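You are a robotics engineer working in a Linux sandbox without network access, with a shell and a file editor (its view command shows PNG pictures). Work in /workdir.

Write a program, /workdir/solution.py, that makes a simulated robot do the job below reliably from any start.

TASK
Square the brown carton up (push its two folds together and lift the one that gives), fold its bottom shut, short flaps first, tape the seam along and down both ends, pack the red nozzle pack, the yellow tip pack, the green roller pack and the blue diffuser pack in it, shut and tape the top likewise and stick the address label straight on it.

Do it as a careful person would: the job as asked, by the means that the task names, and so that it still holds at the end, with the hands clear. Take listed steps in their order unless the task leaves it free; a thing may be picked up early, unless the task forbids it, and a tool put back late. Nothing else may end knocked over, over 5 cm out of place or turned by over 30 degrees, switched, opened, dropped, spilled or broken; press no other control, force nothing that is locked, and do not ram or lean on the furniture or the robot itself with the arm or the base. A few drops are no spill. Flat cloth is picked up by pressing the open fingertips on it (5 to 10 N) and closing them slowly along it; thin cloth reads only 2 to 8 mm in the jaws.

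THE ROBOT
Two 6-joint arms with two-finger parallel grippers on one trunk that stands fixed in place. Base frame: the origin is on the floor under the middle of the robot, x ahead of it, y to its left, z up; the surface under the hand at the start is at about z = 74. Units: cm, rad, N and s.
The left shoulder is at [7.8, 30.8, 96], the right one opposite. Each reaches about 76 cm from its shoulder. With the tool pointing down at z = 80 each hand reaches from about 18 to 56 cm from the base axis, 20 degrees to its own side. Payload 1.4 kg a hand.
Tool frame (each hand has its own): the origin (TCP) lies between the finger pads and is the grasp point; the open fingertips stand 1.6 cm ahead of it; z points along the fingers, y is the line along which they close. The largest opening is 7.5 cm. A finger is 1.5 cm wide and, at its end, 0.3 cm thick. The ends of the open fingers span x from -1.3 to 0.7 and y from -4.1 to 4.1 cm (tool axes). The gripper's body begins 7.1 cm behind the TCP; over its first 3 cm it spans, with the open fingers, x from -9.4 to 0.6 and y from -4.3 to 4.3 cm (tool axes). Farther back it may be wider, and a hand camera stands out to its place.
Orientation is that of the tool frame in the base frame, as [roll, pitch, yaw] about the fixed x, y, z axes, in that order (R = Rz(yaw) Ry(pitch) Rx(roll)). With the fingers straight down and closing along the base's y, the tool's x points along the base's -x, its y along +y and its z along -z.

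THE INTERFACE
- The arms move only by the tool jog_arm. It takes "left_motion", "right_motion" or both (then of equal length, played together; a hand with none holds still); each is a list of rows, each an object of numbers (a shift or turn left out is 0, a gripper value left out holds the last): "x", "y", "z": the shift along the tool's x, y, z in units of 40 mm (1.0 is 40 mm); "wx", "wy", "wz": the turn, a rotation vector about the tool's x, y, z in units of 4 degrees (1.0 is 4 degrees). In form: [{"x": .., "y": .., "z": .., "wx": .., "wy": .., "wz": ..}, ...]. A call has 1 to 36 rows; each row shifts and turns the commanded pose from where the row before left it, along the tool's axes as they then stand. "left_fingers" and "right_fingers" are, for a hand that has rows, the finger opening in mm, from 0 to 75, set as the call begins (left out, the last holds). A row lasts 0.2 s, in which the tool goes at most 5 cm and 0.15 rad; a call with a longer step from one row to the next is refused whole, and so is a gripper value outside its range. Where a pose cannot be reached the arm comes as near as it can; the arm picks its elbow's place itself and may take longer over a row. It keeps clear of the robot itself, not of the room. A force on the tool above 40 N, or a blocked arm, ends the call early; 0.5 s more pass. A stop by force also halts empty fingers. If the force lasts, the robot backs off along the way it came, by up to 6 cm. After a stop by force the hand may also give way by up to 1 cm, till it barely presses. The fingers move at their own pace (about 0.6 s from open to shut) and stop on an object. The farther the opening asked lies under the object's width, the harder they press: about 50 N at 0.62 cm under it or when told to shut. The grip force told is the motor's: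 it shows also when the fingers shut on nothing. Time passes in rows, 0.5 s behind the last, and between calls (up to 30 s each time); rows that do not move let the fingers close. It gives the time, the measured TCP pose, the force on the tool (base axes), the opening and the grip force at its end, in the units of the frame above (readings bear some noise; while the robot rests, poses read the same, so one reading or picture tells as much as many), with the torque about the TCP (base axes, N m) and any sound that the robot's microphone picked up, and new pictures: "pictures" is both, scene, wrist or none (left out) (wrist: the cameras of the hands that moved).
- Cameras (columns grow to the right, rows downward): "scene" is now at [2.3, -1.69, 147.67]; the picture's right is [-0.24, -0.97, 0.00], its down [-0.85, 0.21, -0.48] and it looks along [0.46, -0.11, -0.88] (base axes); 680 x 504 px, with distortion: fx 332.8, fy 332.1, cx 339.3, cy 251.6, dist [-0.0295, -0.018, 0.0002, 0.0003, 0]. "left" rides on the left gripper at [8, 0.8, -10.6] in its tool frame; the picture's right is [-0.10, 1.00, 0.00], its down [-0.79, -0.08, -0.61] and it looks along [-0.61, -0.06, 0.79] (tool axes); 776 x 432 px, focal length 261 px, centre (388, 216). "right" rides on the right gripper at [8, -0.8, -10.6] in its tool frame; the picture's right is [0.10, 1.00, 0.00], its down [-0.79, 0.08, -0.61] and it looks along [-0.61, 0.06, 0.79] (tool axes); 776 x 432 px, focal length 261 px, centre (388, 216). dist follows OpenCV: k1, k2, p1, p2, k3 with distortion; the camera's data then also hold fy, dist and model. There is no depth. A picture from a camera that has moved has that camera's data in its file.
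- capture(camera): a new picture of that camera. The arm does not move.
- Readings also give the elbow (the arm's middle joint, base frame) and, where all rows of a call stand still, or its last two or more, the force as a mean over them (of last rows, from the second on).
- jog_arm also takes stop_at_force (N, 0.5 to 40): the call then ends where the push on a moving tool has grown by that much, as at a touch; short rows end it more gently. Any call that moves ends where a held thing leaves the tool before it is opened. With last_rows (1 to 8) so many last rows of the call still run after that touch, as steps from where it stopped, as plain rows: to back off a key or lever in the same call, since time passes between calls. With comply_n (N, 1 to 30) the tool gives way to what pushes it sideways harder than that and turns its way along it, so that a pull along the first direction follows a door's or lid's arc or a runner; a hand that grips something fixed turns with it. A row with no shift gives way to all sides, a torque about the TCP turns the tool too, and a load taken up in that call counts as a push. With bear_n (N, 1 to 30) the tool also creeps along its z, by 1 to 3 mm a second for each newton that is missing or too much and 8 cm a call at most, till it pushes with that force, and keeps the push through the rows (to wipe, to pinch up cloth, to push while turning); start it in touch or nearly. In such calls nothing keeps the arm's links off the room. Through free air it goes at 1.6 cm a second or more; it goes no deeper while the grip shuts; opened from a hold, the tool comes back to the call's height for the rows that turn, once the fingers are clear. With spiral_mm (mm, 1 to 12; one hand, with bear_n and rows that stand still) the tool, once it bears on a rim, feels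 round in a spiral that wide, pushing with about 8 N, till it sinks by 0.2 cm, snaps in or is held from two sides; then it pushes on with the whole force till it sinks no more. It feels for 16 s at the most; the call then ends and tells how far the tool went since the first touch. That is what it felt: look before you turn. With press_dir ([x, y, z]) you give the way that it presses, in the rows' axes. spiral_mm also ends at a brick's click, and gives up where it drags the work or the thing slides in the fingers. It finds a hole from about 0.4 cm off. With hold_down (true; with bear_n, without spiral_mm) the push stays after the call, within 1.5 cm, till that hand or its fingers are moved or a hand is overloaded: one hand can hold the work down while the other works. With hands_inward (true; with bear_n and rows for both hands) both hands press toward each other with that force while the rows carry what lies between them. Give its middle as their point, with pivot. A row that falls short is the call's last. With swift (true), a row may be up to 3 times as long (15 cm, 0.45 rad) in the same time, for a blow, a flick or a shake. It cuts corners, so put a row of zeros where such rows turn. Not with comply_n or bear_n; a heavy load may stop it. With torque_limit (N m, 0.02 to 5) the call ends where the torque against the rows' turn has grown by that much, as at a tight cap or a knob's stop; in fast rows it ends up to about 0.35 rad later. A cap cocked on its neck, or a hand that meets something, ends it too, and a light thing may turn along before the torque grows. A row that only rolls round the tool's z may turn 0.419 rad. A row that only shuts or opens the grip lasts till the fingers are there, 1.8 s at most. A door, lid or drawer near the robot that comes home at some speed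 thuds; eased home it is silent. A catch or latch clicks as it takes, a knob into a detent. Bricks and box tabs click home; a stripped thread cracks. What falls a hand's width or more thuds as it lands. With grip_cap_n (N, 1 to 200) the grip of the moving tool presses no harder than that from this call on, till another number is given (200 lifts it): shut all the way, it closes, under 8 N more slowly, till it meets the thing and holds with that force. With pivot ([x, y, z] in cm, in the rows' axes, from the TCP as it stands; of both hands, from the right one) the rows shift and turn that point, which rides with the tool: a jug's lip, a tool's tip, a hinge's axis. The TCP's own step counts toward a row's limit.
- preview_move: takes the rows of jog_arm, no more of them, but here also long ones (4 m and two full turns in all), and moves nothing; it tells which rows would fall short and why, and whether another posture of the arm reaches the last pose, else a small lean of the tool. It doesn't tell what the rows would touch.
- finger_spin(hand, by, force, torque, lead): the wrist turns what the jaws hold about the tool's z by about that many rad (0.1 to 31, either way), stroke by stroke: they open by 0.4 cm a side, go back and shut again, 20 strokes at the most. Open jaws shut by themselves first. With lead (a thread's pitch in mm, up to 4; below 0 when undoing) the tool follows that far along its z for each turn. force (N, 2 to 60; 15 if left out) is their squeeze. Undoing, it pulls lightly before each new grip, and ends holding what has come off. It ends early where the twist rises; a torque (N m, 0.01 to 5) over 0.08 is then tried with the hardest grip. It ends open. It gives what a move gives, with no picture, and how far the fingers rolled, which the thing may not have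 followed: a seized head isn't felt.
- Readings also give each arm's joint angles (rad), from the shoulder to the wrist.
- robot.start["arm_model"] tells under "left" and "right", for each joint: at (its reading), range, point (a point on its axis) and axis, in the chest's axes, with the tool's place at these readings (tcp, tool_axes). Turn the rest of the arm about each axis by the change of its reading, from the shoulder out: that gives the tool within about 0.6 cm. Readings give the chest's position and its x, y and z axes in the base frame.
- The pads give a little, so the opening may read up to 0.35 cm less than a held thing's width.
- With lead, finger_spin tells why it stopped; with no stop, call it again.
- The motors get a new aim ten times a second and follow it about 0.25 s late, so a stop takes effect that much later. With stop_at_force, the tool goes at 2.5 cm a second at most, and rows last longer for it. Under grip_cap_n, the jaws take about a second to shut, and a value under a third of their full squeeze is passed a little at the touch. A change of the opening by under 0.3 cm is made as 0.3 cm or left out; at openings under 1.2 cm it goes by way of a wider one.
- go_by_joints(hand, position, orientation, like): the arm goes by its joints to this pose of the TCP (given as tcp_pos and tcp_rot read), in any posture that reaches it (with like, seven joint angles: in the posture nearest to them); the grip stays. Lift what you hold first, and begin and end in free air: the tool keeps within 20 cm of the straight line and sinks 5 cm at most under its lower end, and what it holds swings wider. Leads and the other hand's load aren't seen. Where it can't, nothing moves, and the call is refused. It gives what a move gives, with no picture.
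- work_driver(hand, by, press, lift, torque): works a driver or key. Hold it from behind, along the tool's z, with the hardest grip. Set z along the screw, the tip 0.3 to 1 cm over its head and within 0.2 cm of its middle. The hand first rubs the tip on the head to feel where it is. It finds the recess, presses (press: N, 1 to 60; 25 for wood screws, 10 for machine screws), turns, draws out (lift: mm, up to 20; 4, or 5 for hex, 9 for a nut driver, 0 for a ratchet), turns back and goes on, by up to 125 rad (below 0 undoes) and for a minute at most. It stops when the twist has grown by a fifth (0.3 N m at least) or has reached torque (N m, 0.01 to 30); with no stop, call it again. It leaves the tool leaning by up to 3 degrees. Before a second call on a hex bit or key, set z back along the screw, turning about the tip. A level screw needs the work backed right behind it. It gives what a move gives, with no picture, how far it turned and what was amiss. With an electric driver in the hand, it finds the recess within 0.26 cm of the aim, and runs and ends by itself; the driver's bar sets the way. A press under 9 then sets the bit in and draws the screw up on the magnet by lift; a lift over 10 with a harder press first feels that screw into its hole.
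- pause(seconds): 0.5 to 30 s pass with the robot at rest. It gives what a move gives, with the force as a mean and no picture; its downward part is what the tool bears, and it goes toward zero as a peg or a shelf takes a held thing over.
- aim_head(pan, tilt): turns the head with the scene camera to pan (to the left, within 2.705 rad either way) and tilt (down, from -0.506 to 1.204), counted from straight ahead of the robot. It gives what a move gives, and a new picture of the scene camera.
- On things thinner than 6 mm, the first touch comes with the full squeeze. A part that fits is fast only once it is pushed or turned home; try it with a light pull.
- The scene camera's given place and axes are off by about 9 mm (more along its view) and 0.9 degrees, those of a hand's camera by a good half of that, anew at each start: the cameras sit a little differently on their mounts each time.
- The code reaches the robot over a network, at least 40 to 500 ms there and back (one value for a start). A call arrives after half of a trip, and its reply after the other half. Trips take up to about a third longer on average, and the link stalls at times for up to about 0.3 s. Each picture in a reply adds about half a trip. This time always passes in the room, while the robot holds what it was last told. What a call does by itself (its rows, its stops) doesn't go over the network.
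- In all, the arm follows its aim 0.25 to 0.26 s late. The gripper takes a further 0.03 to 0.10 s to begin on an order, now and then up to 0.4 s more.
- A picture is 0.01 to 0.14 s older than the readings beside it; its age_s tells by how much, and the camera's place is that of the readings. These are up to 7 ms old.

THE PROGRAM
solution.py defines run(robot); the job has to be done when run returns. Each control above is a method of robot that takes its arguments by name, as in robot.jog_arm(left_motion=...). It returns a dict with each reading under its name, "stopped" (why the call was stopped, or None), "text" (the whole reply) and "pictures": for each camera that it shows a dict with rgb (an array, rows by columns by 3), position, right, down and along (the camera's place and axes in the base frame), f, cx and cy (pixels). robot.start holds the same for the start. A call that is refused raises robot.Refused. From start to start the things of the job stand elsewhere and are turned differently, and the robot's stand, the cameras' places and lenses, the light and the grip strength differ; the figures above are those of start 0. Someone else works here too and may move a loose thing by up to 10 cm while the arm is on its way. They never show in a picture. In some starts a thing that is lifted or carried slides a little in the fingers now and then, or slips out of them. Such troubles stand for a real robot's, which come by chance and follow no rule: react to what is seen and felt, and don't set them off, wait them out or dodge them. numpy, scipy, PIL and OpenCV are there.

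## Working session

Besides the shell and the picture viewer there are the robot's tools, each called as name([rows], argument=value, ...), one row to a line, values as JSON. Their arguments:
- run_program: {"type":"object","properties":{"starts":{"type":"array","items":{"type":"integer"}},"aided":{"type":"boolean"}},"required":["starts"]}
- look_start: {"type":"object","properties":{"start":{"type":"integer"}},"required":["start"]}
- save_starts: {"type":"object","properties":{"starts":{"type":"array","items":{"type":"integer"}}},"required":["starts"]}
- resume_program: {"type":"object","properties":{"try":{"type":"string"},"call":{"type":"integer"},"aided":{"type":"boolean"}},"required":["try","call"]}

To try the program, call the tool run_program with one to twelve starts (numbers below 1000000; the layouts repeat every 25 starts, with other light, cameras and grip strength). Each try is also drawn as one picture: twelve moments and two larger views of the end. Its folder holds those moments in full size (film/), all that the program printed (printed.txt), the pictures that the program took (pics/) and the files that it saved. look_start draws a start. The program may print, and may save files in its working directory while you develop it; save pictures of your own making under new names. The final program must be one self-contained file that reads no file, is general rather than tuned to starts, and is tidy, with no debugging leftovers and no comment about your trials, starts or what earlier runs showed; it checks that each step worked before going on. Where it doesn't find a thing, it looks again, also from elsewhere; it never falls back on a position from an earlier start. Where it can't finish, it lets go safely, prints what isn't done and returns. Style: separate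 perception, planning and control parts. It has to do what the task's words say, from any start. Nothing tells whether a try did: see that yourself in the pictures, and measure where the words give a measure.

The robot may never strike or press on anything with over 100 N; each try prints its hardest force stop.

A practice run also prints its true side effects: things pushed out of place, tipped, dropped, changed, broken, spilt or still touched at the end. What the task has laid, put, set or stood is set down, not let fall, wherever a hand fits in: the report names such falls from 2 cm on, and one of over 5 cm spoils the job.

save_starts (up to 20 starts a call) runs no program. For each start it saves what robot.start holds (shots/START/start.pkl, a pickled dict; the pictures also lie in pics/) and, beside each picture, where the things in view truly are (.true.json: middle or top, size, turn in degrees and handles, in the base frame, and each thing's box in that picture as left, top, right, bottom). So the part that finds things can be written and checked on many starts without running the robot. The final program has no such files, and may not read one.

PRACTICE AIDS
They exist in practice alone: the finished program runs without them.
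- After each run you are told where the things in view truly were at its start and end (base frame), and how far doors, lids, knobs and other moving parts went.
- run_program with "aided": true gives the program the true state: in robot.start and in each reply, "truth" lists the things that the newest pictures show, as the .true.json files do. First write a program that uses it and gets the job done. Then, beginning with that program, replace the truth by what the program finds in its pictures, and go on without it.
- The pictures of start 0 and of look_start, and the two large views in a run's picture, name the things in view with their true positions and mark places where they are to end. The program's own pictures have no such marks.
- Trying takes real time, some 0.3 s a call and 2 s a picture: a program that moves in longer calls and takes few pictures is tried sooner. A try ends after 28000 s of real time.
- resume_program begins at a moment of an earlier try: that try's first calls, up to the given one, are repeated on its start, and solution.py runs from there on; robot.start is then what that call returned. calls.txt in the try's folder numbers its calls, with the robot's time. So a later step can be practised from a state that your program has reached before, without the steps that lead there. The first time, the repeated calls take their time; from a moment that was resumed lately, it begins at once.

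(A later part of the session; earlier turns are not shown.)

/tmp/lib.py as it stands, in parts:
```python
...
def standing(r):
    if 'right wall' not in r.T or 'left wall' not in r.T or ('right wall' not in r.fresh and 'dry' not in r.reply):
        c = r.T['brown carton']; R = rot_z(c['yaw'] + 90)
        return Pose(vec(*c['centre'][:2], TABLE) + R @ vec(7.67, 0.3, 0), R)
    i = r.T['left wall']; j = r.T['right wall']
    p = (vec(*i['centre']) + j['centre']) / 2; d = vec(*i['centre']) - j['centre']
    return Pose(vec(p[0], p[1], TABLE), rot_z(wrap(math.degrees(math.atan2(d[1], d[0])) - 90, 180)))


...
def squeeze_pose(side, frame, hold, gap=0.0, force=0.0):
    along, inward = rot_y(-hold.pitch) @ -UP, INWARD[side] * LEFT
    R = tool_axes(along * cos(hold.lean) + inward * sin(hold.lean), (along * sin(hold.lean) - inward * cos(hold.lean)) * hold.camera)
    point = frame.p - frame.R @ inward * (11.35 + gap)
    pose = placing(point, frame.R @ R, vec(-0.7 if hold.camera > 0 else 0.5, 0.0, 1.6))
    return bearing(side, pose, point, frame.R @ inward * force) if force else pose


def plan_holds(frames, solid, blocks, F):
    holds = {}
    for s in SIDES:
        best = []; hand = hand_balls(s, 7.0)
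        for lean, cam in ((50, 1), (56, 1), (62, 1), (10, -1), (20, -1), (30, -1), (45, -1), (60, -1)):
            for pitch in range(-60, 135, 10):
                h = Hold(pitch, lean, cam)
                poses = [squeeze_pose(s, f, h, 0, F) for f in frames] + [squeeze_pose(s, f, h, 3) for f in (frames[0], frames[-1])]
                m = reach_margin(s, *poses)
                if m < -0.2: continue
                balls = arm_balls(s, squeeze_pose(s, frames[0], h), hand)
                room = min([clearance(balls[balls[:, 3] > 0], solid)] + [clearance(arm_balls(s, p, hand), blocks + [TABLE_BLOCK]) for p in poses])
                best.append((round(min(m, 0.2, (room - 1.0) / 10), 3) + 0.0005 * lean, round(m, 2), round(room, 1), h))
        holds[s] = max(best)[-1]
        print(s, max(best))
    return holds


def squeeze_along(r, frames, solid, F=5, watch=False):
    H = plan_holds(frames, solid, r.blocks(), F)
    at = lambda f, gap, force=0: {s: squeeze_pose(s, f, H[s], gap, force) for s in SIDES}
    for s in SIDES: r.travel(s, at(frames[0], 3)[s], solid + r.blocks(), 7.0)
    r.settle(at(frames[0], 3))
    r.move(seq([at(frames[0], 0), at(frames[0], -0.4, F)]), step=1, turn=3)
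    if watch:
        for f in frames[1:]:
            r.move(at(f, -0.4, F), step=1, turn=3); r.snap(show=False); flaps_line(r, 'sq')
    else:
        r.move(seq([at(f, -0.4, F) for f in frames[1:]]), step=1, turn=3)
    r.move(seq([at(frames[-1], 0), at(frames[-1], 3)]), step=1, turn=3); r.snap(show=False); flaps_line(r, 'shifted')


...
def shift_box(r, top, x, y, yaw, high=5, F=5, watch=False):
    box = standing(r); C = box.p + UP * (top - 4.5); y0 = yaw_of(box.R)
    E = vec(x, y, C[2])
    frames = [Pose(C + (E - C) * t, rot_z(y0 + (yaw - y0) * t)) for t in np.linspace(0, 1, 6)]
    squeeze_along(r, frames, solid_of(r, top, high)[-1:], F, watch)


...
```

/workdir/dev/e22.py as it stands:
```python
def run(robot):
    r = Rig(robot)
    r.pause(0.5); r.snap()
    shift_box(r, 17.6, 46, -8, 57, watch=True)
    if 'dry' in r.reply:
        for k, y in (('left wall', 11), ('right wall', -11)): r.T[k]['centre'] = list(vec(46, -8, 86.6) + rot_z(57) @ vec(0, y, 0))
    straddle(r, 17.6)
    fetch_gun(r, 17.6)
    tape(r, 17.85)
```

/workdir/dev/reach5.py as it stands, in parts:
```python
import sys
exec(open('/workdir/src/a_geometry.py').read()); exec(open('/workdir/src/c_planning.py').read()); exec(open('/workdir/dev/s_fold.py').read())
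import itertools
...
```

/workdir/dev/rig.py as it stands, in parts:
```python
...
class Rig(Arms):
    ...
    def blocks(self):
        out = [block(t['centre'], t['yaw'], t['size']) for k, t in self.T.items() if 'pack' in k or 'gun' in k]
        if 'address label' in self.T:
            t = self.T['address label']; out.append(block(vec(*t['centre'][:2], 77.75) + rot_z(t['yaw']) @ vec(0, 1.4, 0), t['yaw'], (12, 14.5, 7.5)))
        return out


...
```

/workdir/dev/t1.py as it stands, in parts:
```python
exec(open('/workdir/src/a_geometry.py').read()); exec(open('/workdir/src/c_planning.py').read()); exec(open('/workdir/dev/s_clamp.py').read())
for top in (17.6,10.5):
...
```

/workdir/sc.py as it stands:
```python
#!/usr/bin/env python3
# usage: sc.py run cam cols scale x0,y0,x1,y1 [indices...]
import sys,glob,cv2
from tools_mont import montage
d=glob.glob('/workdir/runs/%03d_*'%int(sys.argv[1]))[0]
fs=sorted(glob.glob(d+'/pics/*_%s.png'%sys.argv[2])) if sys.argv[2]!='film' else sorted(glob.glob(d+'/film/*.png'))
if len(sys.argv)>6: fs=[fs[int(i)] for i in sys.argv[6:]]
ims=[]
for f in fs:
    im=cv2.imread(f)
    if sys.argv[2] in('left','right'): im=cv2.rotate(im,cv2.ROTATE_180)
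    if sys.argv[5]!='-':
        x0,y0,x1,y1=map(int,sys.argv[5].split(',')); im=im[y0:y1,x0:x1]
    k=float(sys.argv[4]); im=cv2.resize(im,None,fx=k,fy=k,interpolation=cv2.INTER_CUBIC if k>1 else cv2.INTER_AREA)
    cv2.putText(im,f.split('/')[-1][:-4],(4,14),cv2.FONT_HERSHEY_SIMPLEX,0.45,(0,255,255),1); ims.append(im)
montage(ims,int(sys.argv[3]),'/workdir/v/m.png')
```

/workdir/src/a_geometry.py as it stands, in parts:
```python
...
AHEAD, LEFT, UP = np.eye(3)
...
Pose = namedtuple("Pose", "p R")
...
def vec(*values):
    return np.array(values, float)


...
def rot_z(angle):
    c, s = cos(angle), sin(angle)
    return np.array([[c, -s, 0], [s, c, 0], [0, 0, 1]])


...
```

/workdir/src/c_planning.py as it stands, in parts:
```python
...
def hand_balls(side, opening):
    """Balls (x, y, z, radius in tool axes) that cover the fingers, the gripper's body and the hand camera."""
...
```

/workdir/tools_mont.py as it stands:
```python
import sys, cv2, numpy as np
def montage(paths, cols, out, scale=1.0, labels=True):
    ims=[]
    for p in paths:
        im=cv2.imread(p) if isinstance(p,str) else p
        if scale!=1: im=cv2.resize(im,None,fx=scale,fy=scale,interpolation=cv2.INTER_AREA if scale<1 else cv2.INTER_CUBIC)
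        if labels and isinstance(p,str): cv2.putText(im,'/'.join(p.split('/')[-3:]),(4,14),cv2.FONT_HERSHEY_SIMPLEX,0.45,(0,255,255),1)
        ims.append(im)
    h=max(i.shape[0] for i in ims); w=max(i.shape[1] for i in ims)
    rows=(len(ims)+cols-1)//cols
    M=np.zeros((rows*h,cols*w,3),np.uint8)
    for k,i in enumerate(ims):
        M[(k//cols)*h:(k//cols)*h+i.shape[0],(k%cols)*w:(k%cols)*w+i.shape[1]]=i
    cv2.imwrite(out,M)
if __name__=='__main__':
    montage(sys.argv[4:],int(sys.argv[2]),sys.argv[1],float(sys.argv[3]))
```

resume_program(try="050_start5", call=156, aided=true)

```text
start 5: the program crashed; ended at 320 s after 9 calls; force stops 0; side effects: pk carton right is still touched; pk carton left is still touched; picture: runs/058_start5/film.png
truly, at the start (base frame, cm): brown carton middle [43.0, -13.4, 74.2], turned -96.0 degrees; red nozzle pack middle [39.0, 21.1, 75.5], turned -96.0 degrees; brown carton inside top [38.5, -13.0, 81.8], turned -96.0 degrees; yellow tip pack middle [34.0, 10.4, 75.4], turned -117.0 degrees; green roller pack middle [51.1, 8.7, 75.6], turned 92.0 degrees; blue diffuser pack middle [47.7, 25.8, 75.5], turned -115.0 degrees; address label middle [67.2, 13.6, 81.5], turned -99.0 degrees; brown carton left bottom flap middle [34.9, -9.1, 74.8], turned to 0.0 degrees (shut 90.0, open 0.0); brown carton front bottom flap middle [34.1, -12.5, 74.2], turned to 0.0 degrees (shut 90.0, open 0.0); brown carton left wall middle [43.3, -9.9, 74.8], turned to 2.0 degrees (shut 90.0, open 0.0); brown carton back bottom flap middle [32.7, -27.5, 75.1], turned to 0.0 degrees (shut 90.0, open 0.0); brown carton back wall middle [41.5, -28.3, 75.1], turned to 178.0 degrees (shut 90.0, open 0.0); brown carton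 left top flap middle [51.8, -10.7, 74.8], turned to 0.0 degrees (shut 90.0, open 0.0); brown carton front top flap middle [51.8, -14.3, 74.2], turned to 0.0 degrees (shut 90.0, open 0.0); brown carton back top flap middle [50.4, -29.2, 75.1], turned to 0.0 degrees (shut 90.0, open 0.0); red tape gun middle [56.8, -42.5, 76.9], turned 15.0 degrees
truly, at the end (base frame, cm): brown carton middle [37.4, -4.0, 87.2], turned -75.0 degrees; red nozzle pack middle [46.7, 44.9, 75.5], turned 2.0 degrees; yellow tip pack middle [56.4, 34.1, 75.4], turned -1.0 degrees; blue diffuser pack middle [55.5, 44.7, 75.5], turned -175.0 degrees; address label middle [67.2, 13.6, 81.5], turned -99.0 degrees; brown carton left wall middle [42.0, 8.5, 86.6], turned to 87.4 degrees (shut 90.0, open 0.0); brown carton right wall middle [47.8, -13.1, 87.7], turned to 87.4 degrees (shut 90.0, open 0.0); brown carton left bottom flap middle [42.8, 5.0, 91.5], turned to 88.8 degrees (shut 90.0, open 0.0); brown carton right bottom flap middle [46.9, -9.1, 92.2], turned to 89.7 degrees (shut 90.0, open 0.0); brown carton right top flap middle [47.9, -13.5, 79.2], turned to -0.0 degrees (shut 90.0, open 0.0); brown carton front bottom flap middle [40.3, -2.8, 94.5], turned to 52.7 degrees (shut 90.0, open 0.0); brown carton front top flap middle [37.5, -4.4, 78.3], turned to -0.0 degrees (shut 90.0, open 0.0); brown carton back wall middle [52.4, -0.6, 87.2], turned to 92.6 degrees (shut 90.0, open 0.0); brown carton back bottom flap middle [49.4, -1.1, 94.5], turned to 52.6 degrees (shut 90.0, open 0.0); label feeder middle [69.8, 13.2, 77.7], turned -99.0 degrees; red tape gun middle [56.8, -42.5, 76.9], turned 15.0 degrees
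truly, parts that move: brown carton left bottom flap turns from 90 (shut) to 0 (open) degrees: 0 at the start, 0 to 88.8 on the way, 88.8 at the end; brown carton front bottom flap turns from 90 (shut) to 0 (open) degrees: 0 at the start, 0 to 52.8 on the way, 52.7 at the end; brown carton left wall turns from 90 (shut) to 0 (open) degrees: 2 at the start, 2 to 87.9 on the way, 87.4 at the end; brown carton back bottom flap turns from 90 (shut) to 0 (open) degrees: 0 at the start, 0 to 52.7 on the way, 52.6 at the end; brown carton back wall turns from 90 (shut) to 0 (open) degrees: 178 at the start, 92.1 to 178 on the way, 92.6 at the end; brown carton left top flap turns from 90 (shut) to 0 (open) degrees: 0 at the start, 0 to 0 on the way, -0 at the end; brown carton front top flap turns from 90 (shut) to 0 (open) degrees: 0 at the start, 0 to 0 on the way, -0 at the end; brown carton back top flap turns from 90 (shut) to 0 (open) degrees: 0 at the start, 0 to 1.9 on the way, 1.3 at the end
  #2  ([34.7, -2.4, 86.6], -88.0, 90) bB=53 bT=2 fB=53 lB=89 th=88 rB=90
left (0.231, 0.26, np.float64(4.1), Hold(pitch=50, lean=62, camera=1))
right (np.float64(0.17400000000000002), np.float64(0.16), np.float64(3.2), Hold(pitch=70, lean=20, camera=-1))
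Traceback (most recent call last):
  File "solution.py", line 748, in run
    shift_box(r, 17.6, 46, -8, 57, watch=True)
    ~~~~~~~~~^^^^^^^^^^^^^^^^^^^^^^^^^^^^^^^^^
  File "solution.py", line 680, in shift_box
    squeeze_along(r, frames, solid_of(r, top, high)[-1:], F, watch)
    ~~~~~~~~~~~~~^^^^^^^^^^^^^^^^^^^^^^^^^^^^^^^^^^^^^^^^^^^^^^^^^^
  File "solution.py", line 666, in squeeze_along
    r.move(at(f, -0.4, F), step=1, turn=3); r.snap(show=False); flaps_line(r, 'sq')
                                                                ~~~~~~~~~~^^^^^^^^^
  File "solution.py", line 481, in flaps_line
    c = r.T['brown carton']; i = r.T['left wall']; j = r.T['right wall']
                                                       ~~~^^^^^^^^^^^^^^
KeyError: 'right wall'
```

```bash
cd /workdir; python3 - <<'E'
s=open('dev/s_fold.py').read()
s=s.replace("""    c = r.T['brown carton']; i = r.T['left wall']; j = r.T['right wall']
    print(r.n, tag, ((vec(*i['centre']) + j['centre']) / 2).round(1), c['yaw'], c['tilt'], 'th', i['now'],""","""    c = r.T['brown carton']; i = r.T.get('left wall', {'now': 0, 'centre': [0, 0, 0]}); j = r.T.get('right wall', i)
    print(r.n, tag, c['centre'], i['centre'][2], j['centre'][2], c['yaw'] + 90, c['tilt'], 'th', i['now'],""")
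s=s.replace("if 'right wall' not in r.T or 'left wall' not in r.T or ('right wall' not in r.fresh and 'dry' not in r.reply):","if 'dry' not in r.reply and ('right wall' not in r.fresh or 'left wall' not in r.fresh) or 'right wall' not in r.T:")
s=s.replace("R @ vec(7.67, 0.3, 0), R)","R @ vec(7.67, -0.3, 0), R)")
open('dev/s_fold.py','w').write(s)
s=open('dev/s_clamp.py').read()
s=s.replace("frame.R @ inward * force) if force","(frame.R @ inward - 0.3 * UP) * force) if force")
open('dev/s_clamp.py','w').write(s)
E
cat dev/s_fold.py dev/s_clamp.py dev/s_tape.py > /tmp/lib.py; ./mk.sh /tmp/lib.py dev/e22.py; ./dry.py 5 54 2 2>&1 | grep -E '!!|rror|Trouble'
```

```text
(no output)
```

resume_program(try="050_start5", call=156, aided=true)

```text
start 5: the program crashed; ended at 404 s after 63 calls; force stops 0; side effects: pk gun is still touched; picture: runs/059_start5/film.png
truly, at the start (base frame, cm): brown carton middle [43.0, -13.4, 74.2], turned -96.0 degrees; red nozzle pack middle [39.0, 21.1, 75.5], turned -96.0 degrees; brown carton inside top [38.5, -13.0, 81.8], turned -96.0 degrees; yellow tip pack middle [34.0, 10.4, 75.4], turned -117.0 degrees; green roller pack middle [51.1, 8.7, 75.6], turned 92.0 degrees; blue diffuser pack middle [47.7, 25.8, 75.5], turned -115.0 degrees; address label middle [67.2, 13.6, 81.5], turned -99.0 degrees; brown carton left bottom flap middle [34.9, -9.1, 74.8], turned to 0.0 degrees (shut 90.0, open 0.0); brown carton front bottom flap middle [34.1, -12.5, 74.2], turned to 0.0 degrees (shut 90.0, open 0.0); brown carton left wall middle [43.3, -9.9, 74.8], turned to 2.0 degrees (shut 90.0, open 0.0); brown carton back bottom flap middle [32.7, -27.5, 75.1], turned to 0.0 degrees (shut 90.0, open 0.0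); brown carton back wall middle [41.5, -28.3, 75.1], turned to 178.0 degrees (shut 90.0, open 0.0); brown carton left top flap middle [51.8, -10.7, 74.8], turned to 0.0 degrees (shut 90.0, open 0.0); brown carton front top flap middle [51.8, -14.3, 74.2], turned to 0.0 degrees (shut 90.0, open 0.0); brown carton back top flap middle [50.4, -29.2, 75.1], turned to 0.0 degrees (shut 90.0, open 0.0); red tape gun middle [56.8, -42.5, 76.9], turned 15.0 degrees
truly, at the end (base frame, cm): brown carton middle [45.3, -8.1, 86.6], turned -38.0 degrees; red nozzle pack middle [46.7, 44.9, 75.5], turned 2.0 degrees; brown carton inside top [50.0, -2.0, 91.1], turned -38.0 degrees; yellow tip pack middle [56.4, 34.1, 75.4], turned -1.0 degrees; green roller pack middle [36.5, 44.6, 75.6], turned -177.0 degrees; blue diffuser pack middle [55.5, 44.7, 75.5], turned -175.0 degrees; address label middle [67.2, 13.6, 81.5], turned -99.0 degrees; brown carton back bottom flap middle [52.9, 0.6, 91.7], turned to 90.3 degrees (shut 90.0, open 0.0); red tape gun middle [37.1, 8.3, 104.6], turned -39.0 degrees; brown carton back wall middle [55.3, 3.6, 86.6], turned to 92.6 degrees (shut 90.0, open 0.0); brown carton left bottom flap middle [44.4, 2.2, 91.3], turned to 90.0 degrees (shut 90.0, open 0.0); brown carton front bottom flap middle [47.6, -5.1, 91.7], turned to 90.2 degrees (shut 90.0, open 0.0); brown carton left wall middle [41.5, 4.6, 86.6], turned to 87.4 degrees (shut 90.0, open 0.0); brown carton left top flap middle [41.5, 4.6, 78.2], turned to -0.0 degrees (shut 90.0, open 0.0); brown carton front top flap middle [45.4, -8.0, 77.8], turned to 1.2 degrees (shut 90.0, open 0.0); label feeder middle [69.8, 13.2, 77.7], turned -99.0 degrees
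truly, parts that move: brown carton left bottom flap turns from 90 (shut) to 0 (open) degrees: 0 at the start, 0 to 90.1 on the way, 90 at the end; brown carton front bottom flap turns from 90 (shut) to 0 (open) degrees: 0 at the start, 0 to 90.3 on the way, 90.2 at the end; brown carton left wall turns from 90 (shut) to 0 (open) degrees: 2 at the start, 2 to 87.9 on the way, 87.4 at the end; brown carton back bottom flap turns from 90 (shut) to 0 (open) degrees: 0 at the start, 0 to 90.3 on the way, 90.3 at the end; brown carton back wall turns from 90 (shut) to 0 (open) degrees: 178 at the start, 92.1 to 178 on the way, 92.6 at the end; brown carton left top flap turns from 90 (shut) to 0 (open) degrees: 0 at the start, 0 to 0 on the way, -0 at the end; brown carton front top flap turns from 90 (shut) to 0 (open) degrees: 0 at the start, -1 to 2 on the way, 1.2 at the end; brown carton back top flap turns from 90 (shut) to 0 (open) degrees: 0 at the start, -0.6 to 2 on the way, 0.1 at the end
.6  12.5] off [ 0.3 -1.9 -0.8] lam -7 roll -1 yaw 0 box [50.3 -2.2] -38.0 90 bB=90 fB=90 F [ 0.9  4.5 -0.7]  
46 -12.6 17.4 (4, 0) true [ -0.4 -12.5  17.9] off [ 0.2 -2.  -0.7] lam -6 roll -1 yaw -0 box [50.3 -2.2] -38.0 90 bB=90 fB=90 F [ 1.1  3.8 -0.9]  
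48 -12.6 17.9 (3.5, 0) true [-0.4 -7.6 19.1] off [ 0.4 -1.3 -0.7] lam -12 roll -0 yaw 3 box [50.3 -2.2] -38.0 90 bB=90 fB=90 F [ 1.   0.8 -1.8]  
50 -10.0 19.1 (0, -5) true [-0.5 -9.2 19. ] off [ 0.5 -1.3 -0.5] lam -8 roll -0 yaw 0 box [50.3 -2.2] -38.0 90 bB=90 fB=90 F [ 1.4 -0.3 -4.6]  
52 -7.0 19.1 (0, -6) true [-0.4 -8.  19. ] off [ 0.2 -1.6 -0.4] lam 0 roll -0 yaw -1 box [50.3 -2.2] -38.0 90 bB=90 fB=90 F [ 0.8  0.5 -5.5]  
54 -4.0 19.1 (0, -6) true [-0.1 -4.8 19.1] off [ 0.3 -1.6 -0.2] lam 5 roll -0 yaw -1 box [50.3 -2.2] -38.0 90 bB=90 fB=90 F [ 0.8  0.5 -5.5]  
58 0.0 19.1 (0, -6) true [-0.4 -0.1 19.1] off [ 0.5 -1.5  0.2] lam 19 roll 0 yaw -0 box [50.3 -2.2] -38.0 90 bB=90 fB=90 F [-0.3  0.2 -4.7]  
60 4.0 19.1 (0, -6) true [-0.7  3.9 19. ] off [ 0.5 -1.4  0.7] lam 39 roll 1 yaw -1 box [50.3 -2.2] -38.0 90 bB=90 fB=90 F [ 0.8 -0.4 -5.6]  
62 7.5 19.1 (0, -6) true [ 0.1  7.6 19. ] off [ 0.6 -1.   1.2] lam 59 roll 1 yaw -0 box [50.3 -2.2] -38.0 90 bB=90 fB=90 F [ 0.8 -0.3 -4.7]  
hold (np.float64(0.1), 0.17, 3, -2, 50, -85)
#63 NOT WHOLE None ['left hand out of reach, approached as far as the arm can: row 12 (row 12: the arm would meet the other arm; short by 2.5 cm and 0.017 rad)']
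Traceback (most recent call last):
  File "solution.py", line 753, in run
    tape(r, 17.85)
    ~~~~^^^^^^^^^^
  File "solution.py", line 731, in tape
    hold_down(r, box, top, [gun_pose(box, s, z, lam) for s, z, lam in ((8, top + 1.2, 55), (12.5, top, 55), (12.5, top - 6, 55), (13, top - 6, 25))])
    ~~~~~~~~~^^^^^^^^^^^^^^^^^^^^^^^^^^^^^^^^^^^^^^^^^^^^^^^^^^^^^^^^^^^^^^^^^^^^^^^^^^^^^^^^^^^^^^^^^^^^^^^^^^^^^^^^^^^^^^^^^^^^^^^^^^^^^^^^^^^^^^^^
  File "solution.py", line 698, in hold_down
    r.travel('left', shifted(pose, UP * 3), solid_of(r, top, 0), 0.0, keep=2.0)
    ~~~~~~~~^^^^^^^^^^^^^^^^^^^^^^^^^^^^^^^^^^^^^^^^^^^^^^^^^^^^^^^^^^^^^^^^^^^
  File "solution.py", line 407, in travel
    raise Trouble(f"the {side} hand was stopped on its way")
<run_path>.Trouble: the left hand was stopped on its way
```

```bash
cd /workdir; cut -c1-165 runs/059_start5/printed.txt | head -24
```

```text
  #2  ([34.7, -2.4, 86.6], -88.0, 90) bB=53 bT=2 fB=53 lB=89 th=88 rB=90
left (0.231, 0.26, np.float64(4.1), Hold(pitch=50, lean=62, camera=1))
right (np.float64(0.186), np.float64(0.18), np.float64(3.2), Hold(pitch=70, lean=20, camera=-1))
9 sq [37.0, -4.2, 87.0] 86.6 86.6 15.0 90 th 87.4 bB=53 fB=53 lB=89 rB=90 [40.5  7.8 85.4] [-0.3 -3.5  0.8] [ 45.5 -14.7  86. ] [-2.4  3.4  0.8]
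11 sq [39.4, -5.7, 87.0] 86.6 86.6 25.0 90 th 87.4 bB=53 fB=53 lB=89 rB=90 [39.3  6.2 85.8] [ 3.  -4.7 -1. ] [ 48.3 -15.   86.2] [-1.7  4.4  0.1]
13 sq [41.9, -6.6, 87.1] 86.6 86.6 35.0 90 th 87.4 bB=53 fB=53 lB=89 rB=90 [38.2  4.2 85.7] [ 2.9 -3.7 -1. ] [ 50.8 -15.1  86.5] [-1.4  5.   0.2]
15 sq [43.5, -7.0, 86.6] 86.6 86.6 40.0 90 th 87.4 bB=53 fB=53 lB=89 rB=90 [37.7  2.1 86.3] [ 1.7 -3.4 -0.8] [ 53.2 -14.8  86.4] [-2.2  4.4  0.2]
17 sq [45.4, -7.7, 86.6] 86.6 86.6 51.0 90 th 87.4 bB=52 fB=53 lB=89 rB=90 [37.1 -0.7 86.3] [ 1.  -2.4 -1. ] [ 55.5 -14.5  86.2] [-3.8  3.7 -0.3]
19 shifted [45.4, -7.9, 86.6] 86.6 86.6 52.0 90 th 87.4 bB=52 fB=53 lB=89 rB=90 [34.1  0.5 86.6] [-2.6  0.4  0.2] [ 58.6 -16.2  87.3] [-0.   1.   0.1]
23 hold 3 [45.4, -8.0, 86.6] 86.6 86.6 52.0 90 th 87.4 bB=70 fB=64 lB=89 rB=90 [47.4  0.1 94.2] [ 0.7 -0.4 -6.1] [ 58.7 -16.2  87.2] [0.1 1.  0.2]
25 hold 1.5 [45.4, -8.0, 86.6] 86.6 86.6 52.0 90 th 87.4 bB=90 fB=84 lB=90 rB=90 [47.   0.1 92.4] [  0.6  -0.  -13.8] [ 58.7 -16.2  87.2] [0.1 1.  0.2]
27 hold 0.3 [45.5, -7.8, 86.6] 86.6 86.6 52.0 90 th 87.4 bB=90 fB=86 lB=90 rB=90 [46.9  0.3 91.9] [  2.4  -1.7 -22.9] [ 58.7 -16.2  87.2] [0.2 1.  0.2]
29 narrow [45.2, -8.2, 86.6] 86.6 86.6 52.0 90 th 87.4 bB=90 fB=90 lB=90 rB=90 [47.4  1.  91.8] [  1.5  -2.3 -22.5] [ 58.7 -16.2  87.2] [0.2 1.  0.2]
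gun [56.8, -42.5, 76.9] 15.0 turn 22
#33 r [ 51.9 -46.1  76.1] e [ 0.3 -0.5  0.4] [-1. -0. -1.] F [-0.8  0.2 -0.1] g 2.18 
{'name': 'red tape gun', 'centre': [53.2, -40.3, 84.1], 'size': [30.7, 12.5, 5.8], 'yaw': 40.0, 'tilt': 5, 'foot_top_z': [79.7, 88.4], 'handles': [[47.2, -47.7, 84.7
38 ready true [  0.7 -17.3  13. ] off [ 0.5 -1.2 -0.6] lam -7 roll -2 yaw -0 box [50.3 -2.2] -38.0 90 bB=90 fB=90 F [ 1.1 -0.1 -0.8]  
42 -14.0 12.4 (0, 0) true [  0.3 -14.3  12.8] off [ 0.4 -1.2 -0.6] lam -7 roll -1 yaw -0 box [50.3 -2.2] -38.0 90 bB=90 fB=90 F [ 1.3 -0.1 -0.4]  
44 -12.6 12.4 (5, 0) true [ -0.6 -12.6  12.5] off [ 0.3 -1.9 -0.8] lam -7 roll -1 yaw 0 box [50.3 -2.2] -38.0 90 bB=90 fB=90 F [ 0.9  4.5 -0.7]  
46 -12.6 17.4 (4, 0) true [ -0.4 -12.5  17.9] off [ 0.2 -2.  -0.7] lam -6 roll -1 yaw -0 box [50.3 -2.2] -38.0 90 bB=90 fB=90 F [ 1.1  3.8 -0.9]  
48 -12.6 17.9 (3.5, 0) true [-0.4 -7.6 19.1] off [ 0.4 -1.3 -0.7] lam -12 roll -0 yaw 3 box [50.3 -2.2] -38.0 90 bB=90 fB=90 F [ 1.   0.8 -1.8]  
50 -10.0 19.1 (0, -5) true [-0.5 -9.2 19. ] off [ 0.5 -1.3 -0.5] lam -8 roll -0 yaw 0 box [50.3 -2.2] -38.0 90 bB=90 fB=90 F [ 1.4 -0.3 -4.6]  
52 -7.0 19.1 (0, -6) true [-0.4 -8.  19. ] off [ 0.2 -1.6 -0.4] lam 0 roll -0 yaw -1 box [50.3 -2.2] -38.0 90 bB=90 fB=90 F [ 0.8  0.5 -5.5]  
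54 -4.0 19.1 (0, -6) true [-0.1 -4.8 19.1] off [ 0.3 -1.6 -0.2] lam 5 roll -0 yaw -1 box [50.3 -2.2] -38.0 90 bB=90 fB=90 F [ 0.8  0.5 -5.5]  
```

```bash
cd /workdir; sed -i 's/(frame.R @ inward - 0.3 \* UP) \* force/(frame.R @ inward - 0.05 * UP) * force/' dev/s_clamp.py; sed -i 's/57, watch=True)/57, F=10, watch=True)/' dev/e22.py; cat dev/s_fold.py dev/s_clamp.py dev/s_tape.py > /tmp/lib.py; ./mk.sh /tmp/lib.py dev/e22.py; ./dry.py 5 54 2 2>&1 | grep -E '!!|rror|Trouble|Hold'
```

```text
left (0.231, 0.25, np.float64(4.1), Hold(pitch=40, lean=62, camera=1))
right (np.float64(0.17500000000000002), np.float64(0.16), np.float64(3.2), Hold(pitch=70, lean=20, camera=-1))
```

resume_program(try="050_start5", call=156, aided=true)

```text
start 5: the program crashed; ended at 404 s after 62 calls; force stops 0; side effects: pk gun is still touched; picture: runs/060_start5/film.png
truly, at the start (base frame, cm): brown carton middle [43.0, -13.4, 74.2], turned -96.0 degrees; red nozzle pack middle [39.0, 21.1, 75.5], turned -96.0 degrees; brown carton inside top [38.5, -13.0, 81.8], turned -96.0 degrees; yellow tip pack middle [34.0, 10.4, 75.4], turned -117.0 degrees; green roller pack middle [51.1, 8.7, 75.6], turned 92.0 degrees; blue diffuser pack middle [47.7, 25.8, 75.5], turned -115.0 degrees; address label middle [67.2, 13.6, 81.5], turned -99.0 degrees; brown carton left bottom flap middle [34.9, -9.1, 74.8], turned to 0.0 degrees (shut 90.0, open 0.0); brown carton front bottom flap middle [34.1, -12.5, 74.2], turned to 0.0 degrees (shut 90.0, open 0.0); brown carton left wall middle [43.3, -9.9, 74.8], turned to 2.0 degrees (shut 90.0, open 0.0); brown carton back bottom flap middle [32.7, -27.5, 75.1], turned to 0.0 degrees (shut 90.0, open 0.0); brown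 carton back wall middle [41.5, -28.3, 75.1], turned to 178.0 degrees (shut 90.0, open 0.0); brown carton left top flap middle [51.8, -10.7, 74.8], turned to 0.0 degrees (shut 90.0, open 0.0); brown carton front top flap middle [51.8, -14.3, 74.2], turned to 0.0 degrees (shut 90.0, open 0.0); brown carton back top flap middle [50.4, -29.2, 75.1], turned to 0.0 degrees (shut 90.0, open 0.0); red tape gun middle [56.8, -42.5, 76.9], turned 15.0 degrees
truly, at the end (base frame, cm): brown carton middle [44.2, -8.9, 86.6], turned -41.0 degrees; red nozzle pack middle [46.7, 44.9, 75.5], turned 2.0 degrees; brown carton inside top [49.3, -3.1, 91.1], turned -41.0 degrees; yellow tip pack middle [56.4, 34.1, 75.4], turned -1.0 degrees; green roller pack middle [36.5, 44.6, 75.6], turned -177.0 degrees; blue diffuser pack middle [55.5, 44.7, 75.5], turned -175.0 degrees; address label middle [67.2, 13.6, 81.5], turned -99.0 degrees; brown carton back bottom flap middle [52.3, -0.6, 91.7], turned to 90.3 degrees (shut 90.0, open 0.0); red tape gun middle [37.6, 7.1, 104.3], turned -39.0 degrees; brown carton left bottom flap middle [43.9, 1.4, 91.3], turned to 90.0 degrees (shut 90.0, open 0.0); brown carton back wall middle [54.9, 2.2, 86.6], turned to 92.6 degrees (shut 90.0, open 0.0); brown carton front bottom flap middle [46.8, -6.0, 91.7], turned to 90.3 degrees (shut 90.0, open 0.0); brown carton left wall middle [41.1, 4.1, 86.6], turned to 87.4 degrees (shut 90.0, open 0.0); brown carton left top flap middle [41.1, 4.1, 78.2], turned to -0.0 degrees (shut 90.0, open 0.0); brown carton front top flap middle [44.3, -8.8, 77.8], turned to 1.3 degrees (shut 90.0, open 0.0); label feeder middle [69.8, 13.2, 77.7], turned -99.0 degrees
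truly, parts that move: brown carton left bottom flap turns from 90 (shut) to 0 (open) degrees: 0 at the start, 0 to 90 on the way, 90 at the end; brown carton front bottom flap turns from 90 (shut) to 0 (open) degrees: 0 at the start, 0 to 90.3 on the way, 90.3 at the end; brown carton left wall turns from 90 (shut) to 0 (open) degrees: 2 at the start, 2 to 87.9 on the way, 87.4 at the end; brown carton back bottom flap turns from 90 (shut) to 0 (open) degrees: 0 at the start, 0 to 90.3 on the way, 90.3 at the end; brown carton back wall turns from 90 (shut) to 0 (open) degrees: 178 at the start, 92.1 to 178 on the way, 92.6 at the end; brown carton left top flap turns from 90 (shut) to 0 (open) degrees: 0 at the start, 0 to 0 on the way, -0 at the end; brown carton front top flap turns from 90 (shut) to 0 (open) degrees: 0 at the start, -1 to 2.1 on the way, 1.3 at the end; brown carton back top flap turns from 90 (shut) to 0 (open) degrees: 0 at the start, -0.6 to 2.1 on the way, 0.1 at the end
12.7  12.9] off [ 0.3 -1.9 -0.8] lam -7 roll -1 yaw 0 box [49.5 -3.3] -41.0 90 bB=90 fB=90 F [ 0.7  4.5 -0.8]  
45 -12.6 17.4 (4, 0) true [ -0.  -12.3  18.2] off [ 0.5 -1.9 -0.8] lam -6 roll -2 yaw 0 box [49.5 -3.3] -41.0 90 bB=90 fB=90 F [ 1.3  3.7 -1.4]  
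47 -12.6 17.9 (3.5, 0) true [-1.2 -7.3 19.1] off [ 0.3 -1.3 -0.8] lam -13 roll 0 yaw 3 box [49.5 -3.3] -41.0 90 bB=90 fB=90 F [ 1.4  0.6 -1.8]  
49 -10.0 19.1 (0, -5) true [-0.9 -9.2 19.1] off [ 0.5 -1.2 -0.6] lam -8 roll 0 yaw 0 box [49.5 -3.3] -41.0 90 bB=90 fB=90 F [ 1.9 -0.2 -5.3]  
51 -7.0 19.1 (0, -6) true [-0.1 -8.2 19.1] off [ 0.6 -1.5 -0.4] lam -0 roll -1 yaw -1 box [49.5 -3.3] -41.0 90 bB=90 fB=90 F [ 1.4  0.5 -5.9]  
53 -4.0 19.1 (0, -6) true [-0.2 -4.8 19.1] off [ 0.5 -1.5 -0.2] lam 5 roll -1 yaw -1 box [49.5 -3.3] -41.0 90 bB=90 fB=90 F [ 0.5  0.6 -5.4]  
57 0.0 19.1 (0, -6) true [-0.5 -0.6 19.1] off [ 0.6 -1.7  0.1] lam 19 roll -0 yaw -0 box [49.5 -3.3] -41.0 90 bB=90 fB=90 F [-0.5  0.1 -4.5]  
59 4.0 19.1 (0, -6) true [-0.6  3.9 19. ] off [ 0.8 -1.4  0.7] lam 39 roll 0 yaw 0 box [49.5 -3.3] -41.0 90 bB=90 fB=90 F [ 0.6 -0.4 -5.3]  
61 7.5 19.1 (0, -6) true [ 0.3  7.2 19. ] off [ 0.7 -1.2  1.2] lam 59 roll 0 yaw 1 box [49.5 -3.3] -41.0 90 bB=90 fB=90 F [-0.7  0.9 -4. ]  
hold (np.float64(-0.0), 0.04, 3, 1, 50, -100)
#62 NOT WHOLE None ['left hand out of reach, approached as far as the arm can: row 11 (row 11: the arm would meet the other arm; short by 3.1 cm and 0.035 rad)']
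Traceback (most recent call last):
  File "solution.py", line 753, in run
    tape(r, 17.85)
    ~~~~^^^^^^^^^^
  File "solution.py", line 731, in tape
    hold_down(r, box, top, [gun_pose(box, s, z, lam) for s, z, lam in ((8, top + 1.2, 55), (12.5, top, 55), (12.5, top - 6, 55), (13, top - 6, 25))])
    ~~~~~~~~~^^^^^^^^^^^^^^^^^^^^^^^^^^^^^^^^^^^^^^^^^^^^^^^^^^^^^^^^^^^^^^^^^^^^^^^^^^^^^^^^^^^^^^^^^^^^^^^^^^^^^^^^^^^^^^^^^^^^^^^^^^^^^^^^^^^^^^^^
  File "solution.py", line 698, in hold_down
    r.travel('left', shifted(pose, UP * 3), solid_of(r, top, 0), 0.0, keep=2.0)
    ~~~~~~~~^^^^^^^^^^^^^^^^^^^^^^^^^^^^^^^^^^^^^^^^^^^^^^^^^^^^^^^^^^^^^^^^^^^
  File "solution.py", line 407, in travel
    raise Trouble(f"the {side} hand was stopped on its way")
<run_path>.Trouble: the left hand was stopped on its way
```

```bash
cd /workdir; cut -c1-165 runs/060_start5/printed.txt | sed -n 4,9p
```

```text
8 sq [36.9, -4.4, 87.3] 86.6 86.6 15.0 90 th 87.4 bB=53 fB=53 lB=89 rB=90 [40.8  7.6 86.3] [ 3.1 -9.5 -0.8] [ 45.7 -14.5  87.2] [-1.   9.7  0. ]
10 sq [39.4, -6.0, 87.2] 86.6 86.6 26.0 90 th 87.4 bB=53 fB=53 lB=89 rB=90 [39.5  5.9 86.2] [ 3.2 -7.9  0.1] [ 48.4 -14.9  87.1] [-2.9  9.3 -0.3]
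12 sq [41.8, -6.8, 87.2] 86.6 86.6 36.0 90 th 87.4 bB=53 fB=53 lB=89 rB=90 [38.2  4.  86.2] [ 6.3 -8.2 -0.9] [ 51.  -14.8  87. ] [-4.3  8.4  0.3]
14 sq [43.1, -6.9, 86.6] 86.6 86.6 38.0 90 th 87.4 bB=52 fB=53 lB=89 rB=90 [38.3  2.2 87.3] [ 5.5 -7.8 -1.4] [ 52.8 -14.6  86.7] [-3.6  8.2  0.6]
16 sq [44.1, -8.5, 86.6] 86.6 86.6 48.0 90 th 87.4 bB=52 fB=53 lB=89 rB=90 [37.7 -0.3 87.4] [ 5.2 -6.1 -1.5] [ 55.  -14.4  86.8] [-4.8  7.6 -0.1]
18 shifted [44.4, -8.7, 86.6] 86.6 86.6 49.0 90 th 87.4 bB=52 fB=53 lB=89 rB=90 [34.1  0.3 86.6] [-1.8  0.3  0.5] [ 58.8 -16.1  87.1] [0.1 0.7 0.3]
```

```bash
cd /workdir; ./sc.py 60 scene 3 1.7 270,150,510,360 0 1 2 3 4 5
```

```text
(no output)
```

View /workdir/v/m.png

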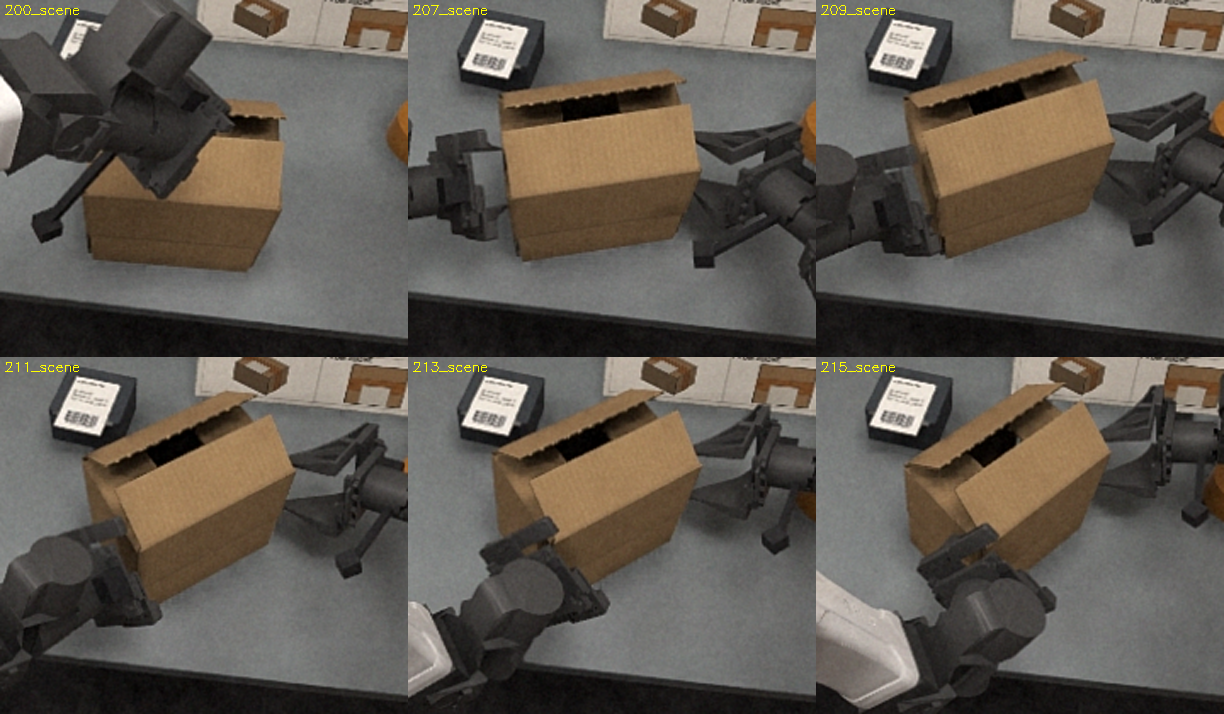

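```bash
cd /workdir; for n in 037 038 039; do echo == $n; cut -c1-190 runs/${n}_start5/printed.txt | head -22; done; cat dev/s_pinch.py
```

```text
== 037
  #2  ([45.3, 1.2, 74.2], -103.0, 0) th=87
74 {'left': (np.float64(0.058978159850896494), 74), 'right': (np.float64(0.23599162861359124), 81)}
#5 NOT WHOLE None time_s: 159.0
left_tcp_pos: [32.94, 15.73, 86.62]
left_tcp_rot: [-3.14, 1.115, 2.913]
left_contact_force: [-0.1, 0.8, 0.5]
left_wrist_torque: [0.01, 0.03, -0.02]
left_finger_gap: 4.96
left_grasp_force: 0.0
left_joint angles: [0.668, -0.188, 0.0, 2.951, -0.696, 1.962, 0.204]
left_elbow: [3.7, 31.79, 
Traceback (most recent call last):
  File "solution.py", line 513, in run
    pinch_roll(r,C,yaw,vec(42,-2,74),0)
    ~~~~~~~~~~^^^^^^^^^^^^^^^^^^^^^^^^^
  File "solution.py", line 503, in pinch_roll
    r.travel(s, at(start, 6.5)[s], r.blocks() + [block(C, yaw, (25.1, 23.5, 15.7))], 5.0)
    ~~~~~~~~^^^^^^^^^^^^^^^^^^^^^^^^^^^^^^^^^^^^^^^^^^^^^^^^^^^^^^^^^^^^^^^^^^^^^^^^^^^^^
== 038
  #2  ([47.1, -2.9, 74.2], -92.0, 0) th=87
80 {'left': (np.float64(0.033838166795959745), 81), 'right': (np.float64(0.030713545581092294), 79)}
#3 NOT WHOLE None ["left hand out of reach, approached as far as the arm can: row 35 (row 35: the arm would meet the robot's body; short by 0.5 cm and 0.035 rad)"]
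Traceback (most recent call last):
  File "solution.py", line 516, in run
    pinch_roll(r,C,yaw,vec(42,-2,74),0)
    ~~~~~~~~~~^^^^^^^^^^^^^^^^^^^^^^^^^
  File "solution.py", line 506, in pinch_roll
    r.travel(s, at(start, 6.5)[s], r.blocks() + [block(C, yaw, (25.1, 23.5, 15.7))], 5.0)
    ~~~~~~~~^^^^^^^^^^^^^^^^^^^^^^^^^^^^^^^^^^^^^^^^^^^^^^^^^^^^^^^^^^^^^^^^^^^^^^^^^^^^^
  File "solution.py", line 396, in travel
    raise Trouble(f"the {side} hand was stopped on its way")
<run_path>.Trouble: the left hand was stopped on its way
== 039
left hand would fall short: row 12, 13, 14, 15, 16, 17, 18, 19, 20, 21, 22, 23, 24, 25, 26, 27, 28, 29, 30, 31, 32, 33, 34 (row 12: the arm would meet the robot's body; short by 0.6 cm and 0
0 0 70 eet the robot's body [26.6  5.  70. ] cam [18.3  5.8 81.2] margin 1.08
0 0 74 eet the robot's body [26.3  5.  74. ] cam [18.   5.8 85.2] margin 1.04
0 0 78 eet the robot's body [17.3  5.  78. ] cam [ 9.   5.8 89.2] margin 0.83
0 0 80 eet the robot's body [17.3  5.  80. ] cam [ 9.   5.8 91.2] margin 0.85
0 0 82 eet the robot's body [17.2  5.  82. ] cam [ 8.9  5.8 93.2] margin 0.86
0 0 84 eet the robot's body [17.2  5.  84. ] cam [ 8.9  5.8 95.2] margin 0.78
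0 0 86 eet the robot's body [17.2  5.  86. ] cam [ 8.9  5.8 97.2] margin 0.70
0 0 88 free every row is in reach
0 0 92 free every row is in reach
0 -80 76 d meet the other arm [29.3  5.  76. ] cam [28.65 13.31 87.2 ] margin 0.91
0 -80 82 d meet the other arm [37.  5. 82.] cam [36.35 13.31 93.2 ] margin 0.59
0 -80 88 d meet the other arm [35.1  5.  88. ] cam [34.45 13.31 99.2 ] margin 0.43
0 -80 94 d meet the other arm [35.9  5.  94. ] cam [ 35.25  13.31 105.2 ] margin 0.19
60 -20 82 eet the robot's body [31.7  8.  82. ] cam [18.96 13.49 80.41] margin 0.25
60 -20 86 eet the robot's body [31.5  8.  86. ] cam [18.76 13.49 84.41] margin 0.29
60 -20 90 eet the robot's body [ 9.9  8.  90. ] cam [-2.84 13.49 88.41] margin 0.38
60 -20 94 eet the robot's body [ 9.9  8.  94. ] cam [-2.84 13.49 92.41] margin 0.38
60 -20 98 eet the robot's body [ 9.9  8.  98. ] cam [-2.84 13.49 96.41] margin 0.27


PINCH = vec(-10.7, 11.15, 1.5)


def tube_at(edge, yaw, turn):
    """Pose of the tube that rests on its far lower edge, turned up by so much."""
    R = rot_z(yaw) @ rot_y(turn)
    return Pose(edge - R @ vec(12.55, 0, -7.85), R)


def pinch(side, tube, pitch, back=0.0):
    R = tube.R @ pointing(pitch - 7 * back)
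    return Pose(tube.p + tube.R @ (PINCH * vec(1, -INWARD[side], 1) + vec(-0.9, 0, 0.5) * back), R)


def carton_line(r, tag):
    c = r.T['brown carton']
    print(r.n, tag, c['centre'], c['yaw'], c['tilt'], 'th', r.T['left wall']['now'], ' '.join('%s=%.0f' % (k[0] + k.split()[1][0].upper(), r.T[k]['now']) for k in sorted(r.T) if 'flap' in k and abs(r.T[k]['now']) > 1.5),
          *[(r.pose(s).p.round(1), r.opening(s), r.force(s).round(0)) for s in SIDES] if 0 else [x for s in SIDES for x in (r.pose(s).p.round(1), r.opening(s), r.force(s).round(0))])


def pinch_roll(r, C, yaw, E, eyaw):
    start = Pose(C, rot_z(yaw))
    def way(t, turn):
        tube = tube_at(vec(0, 0, TABLE), yaw + (eyaw - yaw) * t, turn)
        a = start.p + start.R @ (PINCH * (1, 0, 1))
        last = tube_at(E - rot_z(eyaw) @ vec(7.85, 0, 0), eyaw, end)
        b = last.p + last.R @ (PINCH * (1, 0, 1))
        here = tube.p + tube.R @ (PINCH * (1, 0, 1))
        d = a + (b - a) * t - here; d[2] = 0.8 * math.sin(math.pi * t) ** 0.5 if 0 < t < 1 else 0
        return shifted(tube, d)
    for end in range(90, 50, -2):
        path = [way(t, end * t) for t in np.linspace(0, 1, 13)]
        P = {s: max((reach_margin(s, *[pinch(s, k, p) for k in path], pinch(s, start, p, 4.5)), p) for p in range(55, 86)) for s in SIDES}
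        if min(P[s][0] for s in SIDES) > 0.02: break
    print(end, P)
    at = lambda tube, back=0: {s: pinch(s, tube, P[s][1], back) for s in SIDES}
    for s in SIDES:
        r.travel(s, at(start, 4.5)[s], r.blocks() + [block(C, yaw, (25.1, 23.5, 15.7))], 5.0)
    r.move(at(start), step=1.5); r.settle(at(start)); r.snap(show=False); carton_line(r, 'at')
    r.move(at(start), fingers={'left': 0, 'right': 0}, wait=4); carton_line(r, 'shut')
    for a in range(1, 13, 3):
        r.move(seq([at(k) for k in path[a:a + 3]]), step=1.5, turn=4); r.snap(show=False); carton_line(r, a)
    r.move(at(path[-1]), fingers={'left': 4, 'right': 4}, wait=6); r.snap(show=False); carton_line(r, 'open')
```

```bash
cd /workdir; python3 - <<'E'
s=open('dev/s_clamp.py').read()
s=s.replace("def plan_holds(frames, solid, blocks, F):","def plan_holds(frames, solid, blocks, F, opening):").replace("hand_balls(s, 7.0)","hand_balls(s, opening)")
s=s.replace("def squeeze_along(r, frames, solid, F=5, watch=False):","def squeeze_along(r, frames, solid, F=5, watch=False, opening=0.0):").replace("r.blocks(), F)","r.blocks(), F, opening)").replace("solid + r.blocks(), 7.0)","solid + r.blocks(), opening)")
s=s.replace("""    frames = [Pose(C + (E - C) * t, rot_z(y0 + (yaw - y0) * t)) for t in np.linspace(0, 1, 6)]
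""","""    m0, m1 = rot_z(y0) @ LEFT, rot_z(yaw) @ LEFT
    a, b = np.linalg.lstsq(np.column_stack([m0, m1]), E - C, rcond=0.1)[0]
    frames = [Pose(C, rot_z(y0))] + [Pose(C + a * m0, rot_z(y0 + (yaw - y0) * t)) for t in np.linspace(0, 1, 4)] + [Pose(C + a * m0 + b * m1, rot_z(yaw))]
""")
open('dev/s_clamp.py','w').write(s)
E
sed -i 's/57, F=10, watch=True)/60, F=6, watch=True)/' dev/e22.py; cat dev/s_fold.py dev/s_clamp.py dev/s_tape.py > /tmp/lib.py; ./mk.sh /tmp/lib.py dev/e22.py; ./dry.py 5 54 2 2>&1 | grep -E '!!|rror|Trouble|Hold'
```

```text
left (0.195, 0.16, np.float64(4.1), Hold(pitch=50, lean=62, camera=1))
right (0.08299999999999999, 0.07, np.float64(3.2), Hold(pitch=70, lean=20, camera=-1))
```

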